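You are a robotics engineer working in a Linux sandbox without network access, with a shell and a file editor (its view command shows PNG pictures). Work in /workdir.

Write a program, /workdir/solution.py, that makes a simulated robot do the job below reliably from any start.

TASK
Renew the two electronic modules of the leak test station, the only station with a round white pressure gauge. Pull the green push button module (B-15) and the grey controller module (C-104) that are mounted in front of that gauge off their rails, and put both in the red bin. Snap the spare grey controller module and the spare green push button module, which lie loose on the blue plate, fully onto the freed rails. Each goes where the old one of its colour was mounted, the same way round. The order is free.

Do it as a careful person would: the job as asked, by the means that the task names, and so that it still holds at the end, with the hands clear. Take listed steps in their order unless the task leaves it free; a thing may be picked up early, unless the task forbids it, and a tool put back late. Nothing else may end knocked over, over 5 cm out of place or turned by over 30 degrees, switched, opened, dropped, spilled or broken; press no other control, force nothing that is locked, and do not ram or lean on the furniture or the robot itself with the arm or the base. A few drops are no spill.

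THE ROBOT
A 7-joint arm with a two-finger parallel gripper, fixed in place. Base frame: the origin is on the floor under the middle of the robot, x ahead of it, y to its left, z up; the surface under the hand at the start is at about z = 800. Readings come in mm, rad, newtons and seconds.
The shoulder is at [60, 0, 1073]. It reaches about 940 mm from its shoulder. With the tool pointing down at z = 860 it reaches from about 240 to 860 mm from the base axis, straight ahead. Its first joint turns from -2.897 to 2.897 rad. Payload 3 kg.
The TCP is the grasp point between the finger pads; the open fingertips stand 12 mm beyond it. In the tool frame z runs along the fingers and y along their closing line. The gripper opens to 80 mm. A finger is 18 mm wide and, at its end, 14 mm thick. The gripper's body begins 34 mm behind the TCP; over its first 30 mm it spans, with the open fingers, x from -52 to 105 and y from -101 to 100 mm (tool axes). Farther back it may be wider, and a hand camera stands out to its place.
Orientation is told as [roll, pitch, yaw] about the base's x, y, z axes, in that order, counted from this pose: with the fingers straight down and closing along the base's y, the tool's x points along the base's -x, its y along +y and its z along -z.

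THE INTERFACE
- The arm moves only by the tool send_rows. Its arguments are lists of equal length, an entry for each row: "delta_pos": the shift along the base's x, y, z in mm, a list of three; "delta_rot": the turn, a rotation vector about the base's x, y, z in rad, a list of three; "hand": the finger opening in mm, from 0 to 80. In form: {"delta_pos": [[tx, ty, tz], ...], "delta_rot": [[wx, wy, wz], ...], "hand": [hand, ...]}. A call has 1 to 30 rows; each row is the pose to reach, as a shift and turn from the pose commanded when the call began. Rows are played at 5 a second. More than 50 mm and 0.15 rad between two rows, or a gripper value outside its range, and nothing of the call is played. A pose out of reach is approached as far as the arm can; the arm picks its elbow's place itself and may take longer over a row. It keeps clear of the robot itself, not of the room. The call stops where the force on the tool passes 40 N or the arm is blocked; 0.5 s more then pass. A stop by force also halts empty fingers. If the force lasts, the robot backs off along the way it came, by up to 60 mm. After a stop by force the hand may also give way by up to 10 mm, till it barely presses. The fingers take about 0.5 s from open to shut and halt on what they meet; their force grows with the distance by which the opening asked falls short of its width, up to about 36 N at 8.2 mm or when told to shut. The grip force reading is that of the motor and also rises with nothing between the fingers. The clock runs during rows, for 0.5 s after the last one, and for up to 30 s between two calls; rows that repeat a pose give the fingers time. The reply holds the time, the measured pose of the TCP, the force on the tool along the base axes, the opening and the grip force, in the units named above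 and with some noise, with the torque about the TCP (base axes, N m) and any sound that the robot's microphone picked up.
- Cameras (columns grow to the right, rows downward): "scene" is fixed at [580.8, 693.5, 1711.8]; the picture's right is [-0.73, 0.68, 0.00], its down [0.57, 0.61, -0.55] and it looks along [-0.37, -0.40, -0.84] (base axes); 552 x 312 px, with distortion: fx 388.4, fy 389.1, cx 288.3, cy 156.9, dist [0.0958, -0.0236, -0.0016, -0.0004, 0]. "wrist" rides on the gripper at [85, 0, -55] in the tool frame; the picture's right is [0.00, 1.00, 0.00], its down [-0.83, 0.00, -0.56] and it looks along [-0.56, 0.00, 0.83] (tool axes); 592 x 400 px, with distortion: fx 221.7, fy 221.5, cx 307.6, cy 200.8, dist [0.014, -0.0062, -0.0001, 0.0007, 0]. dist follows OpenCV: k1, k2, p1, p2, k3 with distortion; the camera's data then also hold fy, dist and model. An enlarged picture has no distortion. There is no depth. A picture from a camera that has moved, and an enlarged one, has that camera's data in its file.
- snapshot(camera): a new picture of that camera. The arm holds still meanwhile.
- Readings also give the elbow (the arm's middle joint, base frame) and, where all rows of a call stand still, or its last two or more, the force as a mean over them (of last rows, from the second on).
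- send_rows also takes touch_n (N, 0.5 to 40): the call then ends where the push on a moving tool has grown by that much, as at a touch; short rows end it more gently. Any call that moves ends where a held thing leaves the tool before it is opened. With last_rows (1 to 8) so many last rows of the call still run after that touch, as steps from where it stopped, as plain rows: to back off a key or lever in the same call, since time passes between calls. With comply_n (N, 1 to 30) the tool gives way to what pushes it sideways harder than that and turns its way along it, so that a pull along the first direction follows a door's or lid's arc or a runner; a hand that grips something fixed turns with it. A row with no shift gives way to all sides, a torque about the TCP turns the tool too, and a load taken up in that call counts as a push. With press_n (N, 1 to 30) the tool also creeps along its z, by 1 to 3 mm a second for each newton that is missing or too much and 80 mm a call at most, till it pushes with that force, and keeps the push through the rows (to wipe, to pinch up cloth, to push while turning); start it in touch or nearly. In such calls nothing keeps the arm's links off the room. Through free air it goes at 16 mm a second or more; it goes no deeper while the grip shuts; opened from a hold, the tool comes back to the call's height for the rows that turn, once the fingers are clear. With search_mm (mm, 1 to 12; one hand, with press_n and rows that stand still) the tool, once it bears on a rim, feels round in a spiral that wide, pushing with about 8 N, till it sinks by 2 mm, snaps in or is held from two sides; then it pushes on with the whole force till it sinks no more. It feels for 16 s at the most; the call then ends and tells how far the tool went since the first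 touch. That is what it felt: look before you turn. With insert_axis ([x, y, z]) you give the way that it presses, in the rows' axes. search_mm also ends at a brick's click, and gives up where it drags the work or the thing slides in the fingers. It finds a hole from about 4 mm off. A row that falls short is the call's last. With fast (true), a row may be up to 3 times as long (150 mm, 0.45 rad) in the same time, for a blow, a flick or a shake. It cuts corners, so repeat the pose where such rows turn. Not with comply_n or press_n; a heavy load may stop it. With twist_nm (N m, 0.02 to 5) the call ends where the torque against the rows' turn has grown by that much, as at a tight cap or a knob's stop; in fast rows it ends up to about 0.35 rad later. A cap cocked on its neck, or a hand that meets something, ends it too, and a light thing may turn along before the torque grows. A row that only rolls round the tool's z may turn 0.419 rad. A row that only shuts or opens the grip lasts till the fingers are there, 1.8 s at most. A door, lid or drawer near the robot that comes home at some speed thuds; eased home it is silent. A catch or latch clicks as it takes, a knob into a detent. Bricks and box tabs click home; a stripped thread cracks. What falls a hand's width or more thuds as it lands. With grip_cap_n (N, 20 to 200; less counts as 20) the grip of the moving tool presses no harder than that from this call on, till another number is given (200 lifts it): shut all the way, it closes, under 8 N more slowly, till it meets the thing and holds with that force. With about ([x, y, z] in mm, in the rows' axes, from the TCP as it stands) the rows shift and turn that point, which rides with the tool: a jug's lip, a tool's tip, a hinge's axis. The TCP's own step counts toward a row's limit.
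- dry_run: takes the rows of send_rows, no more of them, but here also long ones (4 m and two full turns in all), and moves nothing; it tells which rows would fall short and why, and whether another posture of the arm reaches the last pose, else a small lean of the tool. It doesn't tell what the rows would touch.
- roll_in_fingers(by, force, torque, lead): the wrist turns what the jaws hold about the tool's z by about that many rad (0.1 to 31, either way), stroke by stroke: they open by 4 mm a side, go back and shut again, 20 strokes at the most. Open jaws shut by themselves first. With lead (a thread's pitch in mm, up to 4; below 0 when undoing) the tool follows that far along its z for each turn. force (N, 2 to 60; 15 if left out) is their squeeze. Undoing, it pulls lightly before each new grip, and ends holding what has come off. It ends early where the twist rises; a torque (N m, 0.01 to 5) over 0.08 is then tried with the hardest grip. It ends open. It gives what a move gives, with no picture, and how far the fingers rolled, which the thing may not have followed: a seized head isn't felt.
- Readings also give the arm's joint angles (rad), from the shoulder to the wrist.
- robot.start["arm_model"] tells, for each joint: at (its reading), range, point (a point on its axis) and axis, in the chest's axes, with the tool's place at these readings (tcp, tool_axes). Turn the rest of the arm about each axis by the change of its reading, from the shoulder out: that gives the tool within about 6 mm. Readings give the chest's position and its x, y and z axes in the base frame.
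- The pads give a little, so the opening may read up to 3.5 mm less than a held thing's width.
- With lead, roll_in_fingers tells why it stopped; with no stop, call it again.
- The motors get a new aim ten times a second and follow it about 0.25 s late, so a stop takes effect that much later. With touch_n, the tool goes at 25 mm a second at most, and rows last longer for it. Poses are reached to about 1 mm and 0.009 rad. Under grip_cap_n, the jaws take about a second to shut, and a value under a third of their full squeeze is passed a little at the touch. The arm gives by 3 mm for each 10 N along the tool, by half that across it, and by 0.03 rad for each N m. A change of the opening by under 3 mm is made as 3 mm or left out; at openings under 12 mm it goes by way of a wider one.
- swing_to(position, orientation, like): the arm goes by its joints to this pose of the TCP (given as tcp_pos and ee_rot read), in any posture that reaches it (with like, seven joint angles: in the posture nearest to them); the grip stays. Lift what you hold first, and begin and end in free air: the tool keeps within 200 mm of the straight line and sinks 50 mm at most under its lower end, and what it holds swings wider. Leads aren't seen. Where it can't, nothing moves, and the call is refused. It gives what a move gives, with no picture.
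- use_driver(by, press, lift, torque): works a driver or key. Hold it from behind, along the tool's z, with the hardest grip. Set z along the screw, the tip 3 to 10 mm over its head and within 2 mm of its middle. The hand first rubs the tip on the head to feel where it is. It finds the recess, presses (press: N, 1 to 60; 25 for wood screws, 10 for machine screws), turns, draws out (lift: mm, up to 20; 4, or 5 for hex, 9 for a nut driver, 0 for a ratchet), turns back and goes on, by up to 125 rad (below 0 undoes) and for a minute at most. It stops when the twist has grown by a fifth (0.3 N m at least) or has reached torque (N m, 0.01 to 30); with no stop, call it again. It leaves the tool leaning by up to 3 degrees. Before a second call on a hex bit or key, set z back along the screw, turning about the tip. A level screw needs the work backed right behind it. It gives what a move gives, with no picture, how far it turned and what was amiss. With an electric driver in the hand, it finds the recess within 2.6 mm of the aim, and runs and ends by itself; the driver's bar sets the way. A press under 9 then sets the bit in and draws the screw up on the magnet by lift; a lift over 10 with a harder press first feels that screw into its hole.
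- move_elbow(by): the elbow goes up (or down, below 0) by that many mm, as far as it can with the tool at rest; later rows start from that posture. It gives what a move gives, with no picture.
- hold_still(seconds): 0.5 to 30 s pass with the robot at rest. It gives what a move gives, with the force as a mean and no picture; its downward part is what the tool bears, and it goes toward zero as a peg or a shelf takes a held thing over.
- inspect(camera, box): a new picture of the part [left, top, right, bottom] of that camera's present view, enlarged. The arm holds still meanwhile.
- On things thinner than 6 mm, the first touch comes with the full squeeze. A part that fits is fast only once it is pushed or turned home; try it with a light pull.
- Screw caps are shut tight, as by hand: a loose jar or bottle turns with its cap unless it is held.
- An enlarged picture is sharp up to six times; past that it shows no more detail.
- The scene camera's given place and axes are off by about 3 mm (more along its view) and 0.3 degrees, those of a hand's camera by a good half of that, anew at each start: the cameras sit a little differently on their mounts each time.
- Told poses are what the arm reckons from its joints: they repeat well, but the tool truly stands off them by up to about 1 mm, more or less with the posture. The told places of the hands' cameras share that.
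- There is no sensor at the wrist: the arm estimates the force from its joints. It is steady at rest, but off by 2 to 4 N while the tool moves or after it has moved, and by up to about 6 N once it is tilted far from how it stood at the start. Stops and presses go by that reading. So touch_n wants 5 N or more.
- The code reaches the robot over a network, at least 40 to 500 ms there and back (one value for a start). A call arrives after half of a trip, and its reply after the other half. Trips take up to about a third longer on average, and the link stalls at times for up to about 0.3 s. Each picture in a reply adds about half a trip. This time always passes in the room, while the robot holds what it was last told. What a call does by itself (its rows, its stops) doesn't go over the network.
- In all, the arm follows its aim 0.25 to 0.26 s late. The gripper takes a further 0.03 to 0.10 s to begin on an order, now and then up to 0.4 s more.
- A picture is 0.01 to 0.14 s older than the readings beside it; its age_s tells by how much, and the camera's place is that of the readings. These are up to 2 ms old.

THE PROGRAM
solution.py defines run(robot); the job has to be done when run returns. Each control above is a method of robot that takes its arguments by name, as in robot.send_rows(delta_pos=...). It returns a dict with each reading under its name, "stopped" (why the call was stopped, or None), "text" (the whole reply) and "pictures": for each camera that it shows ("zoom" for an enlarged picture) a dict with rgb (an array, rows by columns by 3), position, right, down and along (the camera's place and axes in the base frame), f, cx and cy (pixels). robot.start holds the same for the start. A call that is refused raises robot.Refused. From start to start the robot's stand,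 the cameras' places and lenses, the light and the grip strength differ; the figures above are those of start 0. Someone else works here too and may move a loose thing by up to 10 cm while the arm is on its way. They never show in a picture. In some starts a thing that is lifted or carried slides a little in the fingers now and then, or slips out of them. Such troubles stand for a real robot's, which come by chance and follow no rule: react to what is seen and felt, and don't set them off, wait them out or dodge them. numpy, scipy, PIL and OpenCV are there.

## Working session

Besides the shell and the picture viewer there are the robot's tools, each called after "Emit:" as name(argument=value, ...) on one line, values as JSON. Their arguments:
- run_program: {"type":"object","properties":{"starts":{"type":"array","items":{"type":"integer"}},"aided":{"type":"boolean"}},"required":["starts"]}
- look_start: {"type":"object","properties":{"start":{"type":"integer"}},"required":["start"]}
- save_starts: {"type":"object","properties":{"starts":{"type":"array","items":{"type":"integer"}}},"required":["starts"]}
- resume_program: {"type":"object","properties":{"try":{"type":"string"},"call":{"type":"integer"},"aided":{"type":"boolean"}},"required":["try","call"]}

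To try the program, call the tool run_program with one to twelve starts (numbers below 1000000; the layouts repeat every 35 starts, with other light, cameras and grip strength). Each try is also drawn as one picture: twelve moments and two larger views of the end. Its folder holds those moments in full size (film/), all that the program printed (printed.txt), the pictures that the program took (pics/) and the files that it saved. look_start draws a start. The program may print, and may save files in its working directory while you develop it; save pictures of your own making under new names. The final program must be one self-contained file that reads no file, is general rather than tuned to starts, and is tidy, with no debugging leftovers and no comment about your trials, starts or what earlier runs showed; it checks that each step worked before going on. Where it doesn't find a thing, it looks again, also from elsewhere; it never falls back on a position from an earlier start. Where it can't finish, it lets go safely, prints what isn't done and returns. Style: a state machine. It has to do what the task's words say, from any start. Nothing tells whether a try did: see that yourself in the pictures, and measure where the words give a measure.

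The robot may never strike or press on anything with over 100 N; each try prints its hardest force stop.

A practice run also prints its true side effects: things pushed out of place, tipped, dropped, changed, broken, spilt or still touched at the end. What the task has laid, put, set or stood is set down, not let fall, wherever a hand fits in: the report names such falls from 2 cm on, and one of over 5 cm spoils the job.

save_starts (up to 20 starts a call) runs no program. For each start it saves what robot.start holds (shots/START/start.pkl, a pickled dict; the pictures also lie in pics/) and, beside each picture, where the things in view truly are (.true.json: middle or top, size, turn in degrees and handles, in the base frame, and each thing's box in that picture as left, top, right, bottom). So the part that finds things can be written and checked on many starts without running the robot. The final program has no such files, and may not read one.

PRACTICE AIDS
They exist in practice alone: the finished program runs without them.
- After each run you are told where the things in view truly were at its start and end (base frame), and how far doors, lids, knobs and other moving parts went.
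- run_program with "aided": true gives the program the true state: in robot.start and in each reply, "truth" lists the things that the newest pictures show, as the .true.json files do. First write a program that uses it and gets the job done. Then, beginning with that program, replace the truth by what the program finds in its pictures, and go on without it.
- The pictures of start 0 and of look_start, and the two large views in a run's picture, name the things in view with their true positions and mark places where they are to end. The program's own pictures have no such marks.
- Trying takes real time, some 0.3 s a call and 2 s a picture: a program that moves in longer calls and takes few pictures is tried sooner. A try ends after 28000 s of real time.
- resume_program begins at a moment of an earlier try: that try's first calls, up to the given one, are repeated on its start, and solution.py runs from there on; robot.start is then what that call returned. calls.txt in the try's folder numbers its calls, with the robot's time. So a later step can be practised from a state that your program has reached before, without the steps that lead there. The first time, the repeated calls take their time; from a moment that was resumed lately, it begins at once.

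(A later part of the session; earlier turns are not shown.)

```bash
cd /workdir/dev && ls -la && cat build.py x_log.py x_drop.py x_all.py && wc -l p*.py
```

```text
total 284
drwxr-xr-x 2 agent agent  4096 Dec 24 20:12 .
drwxr-xr-x 9 agent agent  4096 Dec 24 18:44 ..
-rw-r--r-- 1 agent agent   609 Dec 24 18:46 PB.json
-rw-r--r-- 1 agent agent   351 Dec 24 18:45 PC.json
-rw-r--r-- 1 agent agent   152 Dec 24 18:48 PH.json
-rw-r--r-- 1 agent agent   866 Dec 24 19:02 a.txt
-rw-r--r-- 1 agent agent   870 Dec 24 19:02 b.txt
-rw-r--r-- 1 agent agent   319 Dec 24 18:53 build.py
-rw-r--r-- 1 agent agent   501 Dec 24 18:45 c.txt
-rw-r--r-- 1 agent agent  2549 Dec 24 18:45 calib.py
-rw-r--r-- 1 agent agent  1742 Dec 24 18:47 calibH.py
-rw-r--r-- 1 agent agent   605 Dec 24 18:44 data.py
-rw-r--r-- 1 agent agent  2684 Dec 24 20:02 dv.py
-rw-r--r-- 1 agent agent  9922 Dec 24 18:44 geo.py
-rw-r--r-- 1 agent agent  3186 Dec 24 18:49 models.py
-rw-r--r-- 1 agent agent  5754 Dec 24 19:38 p1_geometry.py
-rw-r--r-- 1 agent agent  3215 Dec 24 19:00 p2_models.py
-rw-r--r-- 1 agent agent 13982 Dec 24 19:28 p3_vision.py
-rw-r--r-- 1 agent agent  8258 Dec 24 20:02 p4_arm.py
-rw-r--r-- 1 agent agent  5994 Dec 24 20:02 p5_plan.py
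-rw-r--r-- 1 agent agent 25855 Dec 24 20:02 p6_job.py
-rw-r--r-- 1 agent agent 63058 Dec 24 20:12 prog.py
-rw-r--r-- 1 agent agent   655 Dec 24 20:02 rep.py
-rw-r--r-- 1 agent agent   606 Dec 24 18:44 t1.py
-rw-r--r-- 1 agent agent   717 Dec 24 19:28 t10.py
-rw-r--r-- 1 agent agent   435 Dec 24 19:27 t11.py
-rw-r--r-- 1 agent agent   863 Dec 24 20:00 t12.py
-rw-r--r-- 1 agent agent   461 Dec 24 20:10 t13.py
-rw-r--r-- 1 agent agent  1704 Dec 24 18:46 t2.py
-rw-r--r-- 1 agent agent   279 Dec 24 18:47 t3.py
-rw-r--r-- 1 agent agent   721 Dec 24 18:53 t4.py
-rw-r--r-- 1 agent agent   756 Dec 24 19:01 t5.py
-rw-r--r-- 1 agent agent   586 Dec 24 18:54 t6.py
-rw-r--r-- 1 agent agent   416 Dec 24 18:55 t7.py
-rw-r--r-- 1 agent agent   498 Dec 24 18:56 t8.py
-rw-r--r-- 1 agent agent   546 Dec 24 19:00 t9.py
-rw-r--r-- 1 agent agent    43 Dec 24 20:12 x_all.py
-rw-r--r-- 1 agent agent  1435 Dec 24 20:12 x_drop.py
-rw-r--r-- 1 agent agent   396 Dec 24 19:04 x_dry.py
-rw-r--r-- 1 agent agent  3287 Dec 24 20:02 x_log.py
-rw-r--r-- 1 agent agent   787 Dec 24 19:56 x_t1.py
import glob,sys,os
os.chdir('/workdir/dev')
src=''.join(open(f).read() for f in sorted(glob.glob('p[0-9]_*.py'))).rstrip()+'\n'
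open('prog.py','w').write(src)
if len(sys.argv)>1:
    tail='' if sys.argv[1]=='final' else ''.join(open(f).read() for f in sys.argv[1:])
    open('/workdir/solution.py','w').write(src+tail)


# ======== development logging (not part of the final program)
import pickle as _pk, time as _tm
np.set_printoptions(linewidth=200, suppress=True, precision=1)
_LOG = []; _JOB = []
_OUT = open('trace.txt', 'w')
def _p(*a):
    print(*a, file=_OUT, flush=True)
class _Rec:
    def __init__(s, robot):
        s._r = robot; s.start = robot.start; s.Refused = robot.Refused; s.t = 0; s.n = 0; _LOG.append(('start', {}, dict(robot.start)))
    def __getattr__(s, name):
        def call(**kw):
            s.n += 1
            r = getattr(s._r, name)(**kw); _LOG.append((name, kw, dict(r)))
            if name == 'send_rows':
                s.t = r['time_s']; h = [l for l in r['text'].split('\n') if l.startswith('heard')]
                if r['stopped'] or h or 'touch_n' in kw or 'press_n' in kw:
                    _p('    #%d' % s.n, s.t, np.array(r['tcp_pos']), 'F', np.array(r['wrist_force']), 'w', r['gripper_width'], {k: v for k, v in kw.items() if k not in ('delta_pos', 'delta_rot', 'hand')}, (r['stopped'] or '')[:50].replace('the force on the tool changed', 'touch'), h, _JOB[0].module.mount.inv((Pose(Rotation.from_euler('xyz', r['ee_rot']).as_matrix() @ DOWN, r['tcp_pos']) @ _JOB[0].arm.in_hand).p) if _STATES[-1] == 'seat_spare' else '')
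            if name == 'move_elbow': _p('    #%d elbow' % s.n, np.array(_LOG[-2][2].get('joint angles', 0)), np.array(r['joint angles']))
            return r
        return call
def _ps(P):
    return None if P is None else '%s%s' % (P.p, np.degrees(rotation_vector(P.R)))
def _wrap(cls, name, show):
    f = getattr(cls, name)
    def g(self, *a, **k):
        rb = self.arm.robot if cls is Job else self.robot
        t = _tm.process_time()
        if show is None: _p('#%d' % rb.n, rb.t, name, self.module and self.module.name[:4]); _STATES.append(name)
        try: r = f(self, *a, **k)
        except (Dropped, Retry, Stuck) as e:
            if show is None: _p('  !!', repr(e))
            raise
        except Exception:
            import traceback; _p(traceback.format_exc()); raise
        if show: _p('  #%d' % rb.n, name, show(self, a, r), '%.0fs' % (_tm.process_time() - t))
        return r
    g.__name__ = name
    setattr(cls, name, g)
_STATES = []
for _n in 'find_station find_loose_things take_old pull_old bin_old check_bin take_spare turn_spare lay_spare seat_spare park_spare check_seat find_lost finish'.split(): _wrap(Job, _n, None)
_wrap(Job, 'find_gauge', lambda s, a, r: '%s cam %s' % (r, s.arm.camera.pose.p))
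_wrap(Job, 'confirm', lambda s, a, r: '%s q%.2f' % (_ps(r[0]), r[1]) + (' seat %s' % s.module.mount.inv(r[0].p) if _STATES[-1] == 'check_seat' else ''))
_wrap(Job, 'find_standing', lambda s, a, r: _ps(r))
_wrap(Job, 'examine', lambda s, a, r: '%s -> %s' % (a[1], _ps(r)))
_wrap(Job, 'choose_release', lambda s, a, r: _ps(s.bin.inv @ Pose(r.R @ DOWN, r.p)))
_wrap(Job, 'push_home', lambda s, a, r: '%s %s' % (r, s.module.mount.inv(s.arm.load_pose.p)))
_wrap(Arm, 'see_load', lambda s, a, r: '%s %s' % (r, _ps(Pose(s.in_hand.inv.R @ ACROSS.T, s.in_hand.inv.p))))
def run(robot):
    rec = _Rec(robot)
    try:
        _JOB.append(Job(rec)); _JOB[0].run()
    finally:
        _pk.dump(_LOG, open('log.pkl', 'wb'))
        print(' '.join(''.join(w[:2] for w in s.split('_')) for s in _STATES))

# ---- development only: lets the module slip out somewhere along a carry
DROP_IN = {'pull_old', 'bin_old', 'seat_spare'}
_orig_getattr = _Rec.__getattr__
def _dropping(s, name):
    call = _orig_getattr(s, name)
    if name != 'send_rows':
        return call
    def send(**kw):
        job = _JOB[0]; arm = job.arm
        if not hasattr(s, 'rng'):
            s.rng = np.random.default_rng(int(abs(s.start['tcp_pos'][0]) * 10) + SEED); s.todo = {}
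        if arm.load and _STATES[-1] in DROP_IN and 'touch_n' not in kw:
            key = job.module.name[0] + 'os'[job.module.binned]
            left = s.todo.setdefault(key, s.rng.uniform(20, 400 if job.module.binned else 520) if key in WHICH else np.inf)
            d = np.r_[[np.zeros(3)], kw['delta_pos']]
            way = np.cumsum(np.linalg.norm(np.diff(d, axis=0), axis=1))
            s.todo[key] -= way[-1]
            if left < way[-1]:
                s.todo[key] = np.inf
                k = min(int(np.searchsorted(way, left)), len(way) - 1)
                rows = {n: kw[n][:k + 1] + [kw[n][k]] * 3 for n in ('delta_pos', 'delta_rot')}
                r = dict(call(**rows, hand=kw['hand'][:k] + [80.] * 3 + kw['hand'][:1]))
                r['stopped'] = 'the held thing left the tool'
                _p('  DROP', key, job.bench.inv(r['tcp_pos']) + [681, 154, 876])
                return r
        return call(**kw)
    return send
_Rec.__getattr__ = _dropping
SEED = 0; WHICH = ('po', 'ps', 'co', 'cs')
   151 p1_geometry.py
    70 p2_models.py
   266 p3_vision.py
   194 p4_arm.py
   126 p5_plan.py
   570 p6_job.py
  1377 prog.py
  2754 total
```

```bash
cd /workdir/dev && cat p6_job.py
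```

```text
# ---------------------------------------------------------------- the job

PLATE_Z = 800.
TABLE_GAP = 30          # from the plate's far edge to the stations' table
CARRY = 78              # height above the mounts at which a module clears its neighbours and the bin
RIM = 4.7               # a module that stays higher than this above its seat stands on the rail
HOME = 1.6              # one that stays higher than this has not snapped on
STRAY = 170             # a module on the table that is farther than this from a lost one is another station's
NUDGES = [(0, 0), (0, -.9), (0, .9), (.9, 0), (-.9, 0), (0, -1.8), (0, 1.8),
          (.9, -1), (-.9, -1), (.9, 1), (-.9, 1), (1.8, 0), (-1.8, 0)]
MOST_VISITS = 10


class Stuck(Exception):
    """The job cannot be finished."""


def tiles(centre, rings, heights):
    steps = TILE * np.arange(-rings, rings + 1)
    return [np.array([centre[0] + x, centre[1] + y, z]) for x in steps for y in steps for z in heights
            if np.hypot(x, y) <= TILE * (rings + .5)]


def at_level(point, z):
    return np.array([point[0], point[1], z])


def vantage(target, yaw, height):
    """A tool pose from which the camera sees the target well clear of the fingers."""
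    ahead = turn(Z * yaw) @ X
    return Pose(facing(yaw), target + Z * height - ahead * max(0, .5 * height - 58))


class Job:
    """A state machine: each state is a method that returns the next one."""

    def __init__(self, robot):
        self.arm = Arm(robot)
        self.modules = modules()
        self.bench = None       # between the two mounts, with their axes
        self.plate = None       # its extent along the bench's x and y
        self.bin = None
        self.contents = []      # (shape, pose in the bin's axes)
        self.lost_at = self.lay_at = None
        self.failed_grasps = []

    def run(self):
        state, visits = self.find_station, Counter()
        try:
            while state:
                visits[state, self.module] += 1
                if visits[state, self.module] > MOST_VISITS:
                    raise Stuck(f'{state.__name__} keeps failing')
                try:
                    state = state()
                except Dropped:
                    self.lost_at, self.arm.load = self.arm.load_pose, None
                    state = self.find_lost
                except (Retry, self.arm.robot.Refused) as reason:
                    print(f'{state.__name__}: {reason}')
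        except Exception as reason:
            print(f'Giving up: {reason}.')
        self.finish()

    # ------------------------------------------------------------ states

    def find_station(self):
        """Finds the gauge and the two modules that are mounted in front of it."""
        gauge = self.find_gauge()

        def in_front(pose):
            behind, aside, _ = pose.inv(gauge)
            return 0 < behind < 320 and abs(aside) < 190 and pose.p[2] > PLATE_Z + 25

        outward = bearing(gauge)
        centre = at_level(gauge - 170 * turn(Z * outward) @ X, PLATE_Z + 90)
        vantages = [vantage(centre, outward + swing, height) for swing, height in ((0, 340), (-.4, 400), (.5, 340))]
        spots = tiles(centre, 1, PLATE_Z + np.array([45, 85, 125]))
        for module in self.modules:
            module.mount = module.old = self.find_standing(module.shape, vantages, spots, in_front)
            if not module.mount:
                raise Stuck(f'no {module.name} was found in front of the gauge')
        self.bench = Pose(self.modules[0].mount.R, np.mean([module.mount.p for module in self.modules], 0))
        return self.find_loose_things

    def find_loose_things(self):
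        """Finds the blue plate, and the bin and the spares on it."""
        for place in self.overviews:
            self.go_to_look(place)
            points = self.bench.inv(plate_points(self.arm.look(), PLATE_Z))
            if len(points) > 3000:
                self.plate = np.percentile(points[:, :2], [.3, 99.7], axis=0).T
                break
        else:
            raise Stuck('the blue plate was not found')
        self.track_bin()
        for module in self.modules:
            self.track_spare(module)
        return self.take_old

    def take_old(self):
        """Grips the old module on its rail, or where it has fallen."""
        arm, module = self.arm, self.module
        if not self.take(self.choose_grasp() if module.pulled else module.mounting_grasp):
            return self.find_lost
        if not module.pulled and arm.see_load():
            module.mount = Pose(turn(Z * bearing(module.old.R[:, 0])), arm.load_pose.p)
        return self.pull_old

    def pull_old(self):
        """Pulls the old module straight up until it is free."""
        arm, module = self.arm, self.module
        module.pulled = True
        arm.move(arm.pose.shifted(Z * 16), step=2)
        if arm.load_pose.p[2] < module.old.p[2] + 10:
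            raise Retry('the module did not come off')
        return self.bin_old

    def bin_old(self):
        """Carries the old module to the bin and sets it down there."""
        arm, module = self.arm, self.module
        self.leave_station()
        for _ in range(6):
            in_hand, bin_was = arm.in_hand, self.bin
            release = self.choose_release()
            above = release.shifted(Z * (self.floor - module.shape.bottom(release @ in_hand)))
            arm.travel(above, self.floor)
            arm.see_load()
            self.track_bin()
            if arm.in_hand.near(in_hand, 2.5, .05) and self.bin.near(bin_was, 12, .1):
                break
        else:
            raise Retry('the bin or the module keeps moving')
        arm.travel(above, self.floor)
        self.set_down(self.bin @ bin_was.inv @ release)
        module.old = self.let_go(Z)
        return self.check_bin

    def check_bin(self):
        """Makes sure that the old module lies in the bin, and notes where."""
        module = self.module
        spot = at_level(module.old(module.shape.middle), self.bin.p[2] + BIN_FLOOR)
        across = self.bin.R[:, 0] * np.sign(self.bin.R[:, 0] @ self.bench.R[:, 0])
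        above = Pose(facing(bearing(across)), spot + 60 * across + Z * 270)
        pose = self.find_standing(module.shape, [above], [spot], self.in_bin, self.bin_and_contents)
        if not pose:
            self.lost_at = module.old
            return self.find_lost
        module.old = pose
        return self.note_binned

    def note_binned(self):
        module = self.module
        module.binned = True
        self.contents.append((module.shape, self.bin.inv @ module.old))
        return self.take_spare

    def take_spare(self):
        """Takes the spare in the grasp that it is mounted in."""
        module = self.module
        if tilt(module.spare.R) > UPRIGHT or not self.can_take(module.mounting_grasp):
            return self.turn_spare
        return self.seat_spare if self.take(module.mounting_grasp) else self.find_lost

    def turn_spare(self):
        """Takes a spare that is tipped over or hemmed in, to lay it down nearer to upright and in the open."""
        module, obstacles = self.module, self.obstacles()
        grasps = [grasp for grasp in module.grasps(module.spare) if self.has_room(grasp, obstacles)]
        for grasp, goal in itertools.islice(regrasps(module, grasps, self.free_spots(), obstacles), 60):
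            tools = module.spare @ grasp.tool, goal @ grasp.in_hand.inv
            if self.arm.can_reach(*[tool.shifted(Z * z) for tool in tools for z in (150, 0, 150)]):
                self.lay_at = goal
                return self.lay_spare if self.take(grasp) else self.find_lost
        raise Stuck(f'the spare {module.name} lies where the hand cannot take it')

    def park_spare(self):
        """Chooses where to set the held spare back on the plate, to take it afresh."""
        arm, module = self.arm, self.module
        for spot in self.free_spots():
            self.lay_at = module.shape.stood(module.mount.R, spot)
            if hand_fits(self.lay_at @ arm.in_hand.inv, arm.load_width, self.obstacles()):
                return self.lay_spare
        raise Stuck('there is no room on the plate')

    def lay_spare(self):
        """Sets the held spare down at the place chosen for it."""
        arm, module = self.arm, self.module
        self.leave_station()
        arm.travel(self.lay_at.shifted(Z * 30) @ arm.in_hand.inv, self.floor + 20)
        arm.see_load()
        self.set_down(self.lay_at @ arm.in_hand.inv)
        module.spare = self.let_go(-arm.pose.R[:, 2])
        return self.take_spare

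    def seat_spare(self):
        """Brings the spare over its rail, feels for the seat and snaps it on."""
        arm, module = self.arm, self.module

        def seat(height, nudge=(0, 0)):
            return module.mount.shifted(module.mount.R @ [*nudge, height]) @ arm.in_hand.inv

        def well_held():
            return arm.see_load() and arm.in_hand.inv.near(module.mounting_grasp.tool, 8, .14)

        arm.travel(seat(CARRY), self.floor)
        if not well_held():
            return self.park_spare
        arm.settle(seat(CARRY))
        if arm.move(seat(9), step=5, touch=TOUCH):
            raise Retry('something is in the way of the spare')
        for nudge in NUDGES:
            if not well_held():
                break
            arm.heard_snap = False
            arm.settle(seat(7.5, nudge))
            arm.move(seat(-5, nudge), step=.8, touch=12)
            if self.above_seat < RIM and self.push_home():
                module.spare = self.let_go(Z)
                return self.check_seat
            arm.move(arm.pose.shifted(Z * (9 - self.above_seat)), step=2)
        return self.park_spare

    def check_seat(self):
        """Makes sure by eye that the spare stands as the old module stood."""
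        arm, module = self.arm, self.module
        arm.travel(backed(module.mount @ module.mounting_grasp.tool, 90), self.floor)
        pose, quality = self.confirm(module.shape, module.mount)
        if quality < SEEN:
            self.lost_at = module.mount
            return self.find_lost
        module.spare = pose
        if not pose.near(module.mount, 3, .04) or pose.p[2] > module.mount.p[2] + HOME:
            return self.take_spare
        module.seated = True
        return self.take_old if self.module else None

    def find_lost(self):
        """Finds the module that has slipped out of the fingers or is not where it was."""
        module = self.module
        self.empty_hand()
        self.look_over()
        module.pose = self.find_fallen(self.lost_at(module.shape.middle))
        if module.binned:
            return self.take_spare
        return self.note_binned if self.in_bin(module.old) else self.take_old

    def finish(self):
        """Leaves the hand empty and clear of everything, and tells what is not done."""
        arm = self.arm
        with suppress(Exception):
            if arm.load:
                self.leave_station()
                low = arm.load.stood(arm.load_pose.R, self.free_spots()[0]).shifted(Z * 20)
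                arm.travel(low @ arm.in_hand.inv, self.floor)
        with suppress(Retry, arm.robot.Refused):
            self.empty_hand()
            if self.bench:
                arm.travel(self.overviews[0], self.floor)
        for module in self.modules:
            if not module.binned:
                print(f'Not done: the old {module.name} is not in the bin.')
            if not module.seated:
                print(f'Not done: the spare {module.name} is not on its rail.')
        if not self.module:
            print('Both modules are renewed.')

    # ------------------------------------------------------------ what is known

    @property
    def module(self):
        """The module that is being worked on."""
        return next((module for module in self.modules if not module.seated), None)

    @property
    def outward(self):
        return bearing(self.bench.R[:, 0])

    @property
    def floor(self):
        """The height above which the hand and its load may travel."""
        return (self.bench.p[2] if self.bench else PLATE_Z + 150) + CARRY + (0 if self.arm.load else 25)

    @property
    def overviews(self):
        """Tool poses from which the plate is seen."""
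        return [Pose(facing(self.outward), self.bench([x, y, 360]))
                for x, y in ((-300, -100), (-330, -350), (-300, 100))]

    @property
    def plate_tiles(self):
        near, far = self.plate[0]
        spots = [at_level(self.bench([x, y, 0]), PLATE_Z)
                 for x in np.arange(near + 40, far, .9 * TILE) for y in np.arange(-700, 400, TILE)]
        return [spot for spot in spots if np.hypot(*spot[:2]) < 750]

    @property
    def bin_and_contents(self):
        return [(BIN, self.bin)] + [(shape, self.bin @ pose) for shape, pose in self.contents]

    @property
    def above_seat(self):
        return self.arm.load_pose.p[2] - self.module.mount.p[2]

    def on_plate(self, pose):
        return abs(pose.p[2] - PLATE_Z) < 30

    def in_bin(self, pose):
        x, y, z = self.bin.inv(pose(self.module.shape.middle))
        return abs(x) < 65 and abs(y) < 105 and z < 115

    def others(self):
        """The known things, without the one that is being handled."""
        things = self.bin_and_contents
        for module in self.modules:
            poses = [module.spare] if module.binned else [module.old, module.spare]
            things += [(module.shape, pose) for pose in poses if pose is not self.module.pose]
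        return things

    def obstacles(self):
        edge, depth = self.plate[0, 1] + TABLE_GAP, PLATE_Z - self.bench.p[2]
        furniture = Shape([box(GREY, (-500, edge), (-700, 500), (depth - 50, depth)),
                           box(GREY, (edge, 400), (-700, 500), (depth, -2)),
                           box(GREY, (60, 400), (-700, 500), (0, 50))], 15)
        return [(furniture, self.bench)] + self.others()

    def free_spots(self):
        """Places on the plate within easy reach, those with the most room first."""
        (near, far), (right, left) = self.plate
        corners = np.concatenate([pose(shape.corners) for shape, pose in self.others()])
        spots = [at_level(self.bench([x, y, 0]), PLATE_Z)
                 for x in (far - 150, far - 110) for y in np.arange(right + 80, left - 79, 40) if x > near + 60]
        spots = [spot for spot in spots if 330 < np.hypot(*spot[:2]) < 600 and not self.in_bin(Pose(p=spot))]
        return sorted(spots, key=lambda spot: -np.linalg.norm(corners[:, :2] - spot[:2], axis=1).min())[:6]

    # ------------------------------------------------------------ looking

    def go_to_look(self, place):
        """Takes the camera to a vantage, or as near to it as the arm gets."""
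        with suppress(Retry):
            self.arm.travel(place, self.floor)
        if not self.arm.calibrated:
            self.arm.calibrate()

    def find_gauge(self):
        """Looks round the robot for the round white dial."""
        arm = self.arm
        start = bearing(arm.pose.p)
        for (radius, height), swing in itertools.product(((380, 1280), (300, 1340)), (0, -.55, .55, -1.1, 1.1)):
            azimuth = np.clip(start + swing, -.7, 1.8)
            self.go_to_look(Pose(facing(azimuth, -.3 * Y), turn(Z * azimuth) @ [radius, 0, height]))
            for dial in dials(arm.look())[:4]:
                for merit, place, marked in dials(arm.look(dial.place, 50)):
                    if marked and np.linalg.norm(place - dial.place) < 150 and np.hypot(*place[:2]) > 500:
                        return place
        raise Stuck('the white gauge was not found')

    def confirm(self, shape, pose, freedom=ANY_WAY, others=()):
        """Fits a shape in an enlarged picture; gives its pose and the share of edges matched."""
        view = self.arm.look(pose(shape.middle), 1.3 * shape.radius, others)
        unit_reach = max(1, shape.radius / 60, view.scale(pose(shape.middle)) * 2.2)
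        return max((fit(shape, pose, [view], unit_reach * np.array(reaches), freedom)
                    for reaches in ((2.5, 1.5, 1, 1), (8, 6, 4, 2.5, 1.5, 1, 1))), key=lambda trial: trial[1])

    def find_standing(self, shape, vantages, spots, wanted, others=()):
        """Looks from one vantage after another for an upright thing; gives its pose or None."""
        arm = self.arm
        centre = np.mean(spots, 0)
        half = max(level_distance(spot, centre) for spot in spots) + TILE / 2 + shape.radius
        for place in vantages:
            self.go_to_look(place)
            guesses = search(shape, arm.look(centre, half, others), spots, yawed(RESTS[:1], 24), upright=True)
            trials = []
            for guess in list(filter(wanted, guesses))[:4]:
                pose, quality = self.confirm(shape, guess, STANDING, others)
                if quality > SEEN and wanted(pose):
                    trials.append((quality, pose))
                    if quality > SURE - .1:
                        break
            if trials:
                return max(trials, key=lambda trial: trial[0])[1]
        return None

    def track(self, name, shape, pose, wanted, others):
        """The present pose of a thing on the plate: where it was last seen, or else wherever a search finds it."""
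        if pose:
            pose, quality = self.confirm(shape, pose, STANDING, others)
            if quality > SEEN:
                return pose
        pose = self.find_standing(shape, self.overviews, self.plate_tiles, wanted)
        if not pose:
            raise Stuck(f'the {name} was not found')
        return pose

    def track_bin(self):
        contents = self.bin_and_contents[1:] if self.bin else []
        self.bin = self.track('red bin', BIN, self.bin, self.on_plate, contents)

    def track_spare(self, module):
        module.spare = self.track(f'spare {module.name}', module.shape, module.spare,
                                  lambda pose: self.on_plate(pose) and not self.in_bin(pose), [(BIN, self.bin)])

    def look_over(self):
        """Brings the bin and the spares that are not yet due up to date."""
        self.go_to_look(self.overviews[0])
        self.track_bin()
        for module in self.modules:
            if not module.binned:
                self.track_spare(module)

    def find_fallen(self, near):
        """Looks for the handled module, which may lie on any face, in ever wider rings round a point."""
        arm, module = self.arm, self.module
        shape, others = module.shape, self.others()

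        def beyond_plate(point):
            return self.bench.inv(point)[0] - self.plate[0, 1]

        def wanted(pose):
            middle = pose(shape.middle)
            return (PLATE_Z - 25 < shape.bottom(pose) < self.floor
                    and (beyond_plate(middle) < TABLE_GAP or level_distance(middle, near) < STRAY)
                    and all(np.linalg.norm(middle - place(other.middle)) > 40 for other, place in others[1:]))

        def resting_spots(centre, rings):
            return ([spot for spot in tiles(centre, rings, [PLATE_Z]) if beyond_plate(spot) < TILE / 2]
                    + [spot for spot in tiles(centre, rings, self.bench.p[2:]) if beyond_plate(spot) > -TILE / 2])

        examined = []
        centre = at_level(near, self.bench.p[2])
        for rings, swing in ((1, 0), (1, .9), (2, -.4), (3, .4)):
            self.go_to_look(vantage(centre, self.outward + swing, 230 + 50 * rings))
            view = arm.look(centre, TILE * (rings + 1), others)
            guesses = search(shape, view, resting_spots(centre, rings), yawed(RESTS, 16), upright=False)
            for guess in list(filter(wanted, guesses))[:6]:
                middle = guess(shape.middle)
                if all(level_distance(middle, place) > 45 for place in examined):
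                    examined.append(middle)
                    pose = self.examine(shape, middle, resting_spots(middle, 0), others)
                    if pose and wanted(pose):
                        return pose
        raise Stuck(f'the {"spare" if module.binned else "old"} {module.name} was not found again')

    def examine(self, shape, middle, spots, others):
        """Finds from two close views how a shape lies at a place; None if it is not there."""
        views = []
        for swing in (-.5, 1.):
            self.go_to_look(vantage(at_level(middle, self.bench.p[2]), self.outward + swing, 190))
            views.append(self.arm.look(middle, 105, others))
        leaning = [turn(angle * axis) @ R for R in RESTS for axis in (X, Y) for angle in (-.6, .6)]
        for rotations in (yawed(RESTS, 20), yawed(leaning, 16)):
            starts = [pose for view in views for pose in search(shape, view, spots, rotations, upright=False)[:8]]
            pose, quality = max((fit(shape, start, views, (10, 7, 5, 3, 2, 1.5, 1.3, 1.3)) for start in starts),
                                key=lambda trial: trial[1], default=(None, 0))
            if quality > SEEN:
                return pose
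        return None

    # ------------------------------------------------------------ handling

    def has_room(self, grasp, obstacles):
        tool = self.module.pose @ grasp.tool
        return (not any(tool.near(failed, 12, .3) for failed in self.failed_grasps)
                and self.module.suits(grasp) and hand_fits(tool, grasp.width, obstacles))

    def can_take(self, grasp):
        tool = self.module.pose @ grasp.tool
        return self.has_room(grasp, self.obstacles()) and self.arm.can_reach(backed(tool, 90), tool)

    def choose_grasp(self):
        for grasp in self.module.grasps(self.module.pose):
            if self.can_take(grasp):
                return grasp
        raise Stuck(f'the old {self.module.name} lies where the hand cannot take it')

    def choose_release(self):
        arm = self.arm
        for tool in itertools.islice(release_poses(arm.load, arm.in_hand, arm.load_width, self.contents), 200):
            tool = self.bin @ tool
            if wrist_allows(tool) and arm.can_reach(tool.shifted(Z * 150), tool):
                return tool
        raise Stuck('there is no room in the bin')

    def take(self, grasp):
        """Comes down on the handled module, watching it, and grips it; False if it is not there."""
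        arm, module = self.arm, self.module
        planned = module.pose

        def tool(back=0):
            return backed(module.pose @ grasp.tool, back)

        def still_there():
            pose, quality = self.confirm(module.shape, module.pose, others=self.others())
            self.lost_at = module.pose
            if quality > SEEN:
                module.pose = pose
                if not pose.near(planned, 15, .2):
                    raise Retry('the module has moved')
            return quality > SEEN

        arm.opening = opening_for(grasp.width)
        arm.travel(tool(90), self.floor)
        if not still_there():
            return False
        if not arm.move(tool(45), step=5, touch=TOUCH):
            if not still_there():
                return False
            arm.settle(tool(45))
            if not arm.move(tool(), step=4, touch=TOUCH) or arm.pose.near(tool(), 3, .05):
                arm.move(tool())
                if arm.grip(module.shape, tool() @ grasp.in_hand, grasp.width):
                    self.failed_grasps.clear()
                    return True
                arm.release(opening_for(grasp.width))
        arm.move(backed(arm.pose, 50), step=10)
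        self.failed_grasps.append(tool())
        self.look_over()
        raise Retry('the grasp failed')

    def leave_station(self):
        """Lifts the load clear and, if it is among the mounts, draws it out towards the robot."""
        arm = self.arm
        up = arm.pose.shifted(Z * max(0, self.floor - arm.load.bottom(arm.load_pose)))
        out = np.clip(self.bench.inv(up.p)[0] + 60, 0, 60)
        arm.move(up, up.shifted(-out * self.bench.R[:, 0]), step=25)

    def set_down(self, tool):
        """Lowers the load straight to the tool pose, and on until it is borne."""
        arm = self.arm
        arm.settle(Pose(tool.R, at_level(tool.p, arm.pose.p[2])))
        if not arm.move(tool.shifted(Z * 8), step=5, touch=TOUCH):
            arm.move(tool.shifted(-Z * 40), step=1.8, touch=TOUCH)
        if arm.pose.p[2] > tool.p[2] + 12:
            arm.move(arm.pose.shifted(Z * 40), step=10)
            raise Retry('something is in the way')

    def let_go(self, away):
        """Opens the hand and draws it away; gives the pose in which the load was left."""
        arm = self.arm
        pose = arm.load_pose
        arm.release(opening_for(arm.load_width))
        arm.move(arm.pose.shifted(50 * away), step=5, touch=2 * TOUCH)
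        return pose

    def push_home(self):
        """Pushes the spare down on its rail; tells whether it went home and holds against a light pull."""
        arm = self.arm
        for force in (21, 27):
            arm.move(arm.pose.shifted(-Z * (5 + force / 2)), step=.65, touch=force)
            arm.ease_off()
            arm.see_load()
            allowance = HOME if arm.heard_snap else HOME / 2
            if self.above_seat < allowance:
                arm.move(arm.pose.shifted(Z * 4), step=.4, touch=6)
                if self.above_seat < allowance:
                    return True
        return False

    def empty_hand(self):
        """Sets down whatever the fingers still hold, opens them and lifts the hand."""
        arm = self.arm
        arm.load = None
        arm.set_fingers(arm.opening)
        if arm.width > arm.opening + 2.5:
            arm.move(Pose(arm.pose.R, at_level(arm.pose.p, PLATE_Z)), step=4, touch=TOUCH)
        arm.release()
        arm.move(backed(arm.pose, 40), step=10)


def run(robot):
    Job(robot).run()
```

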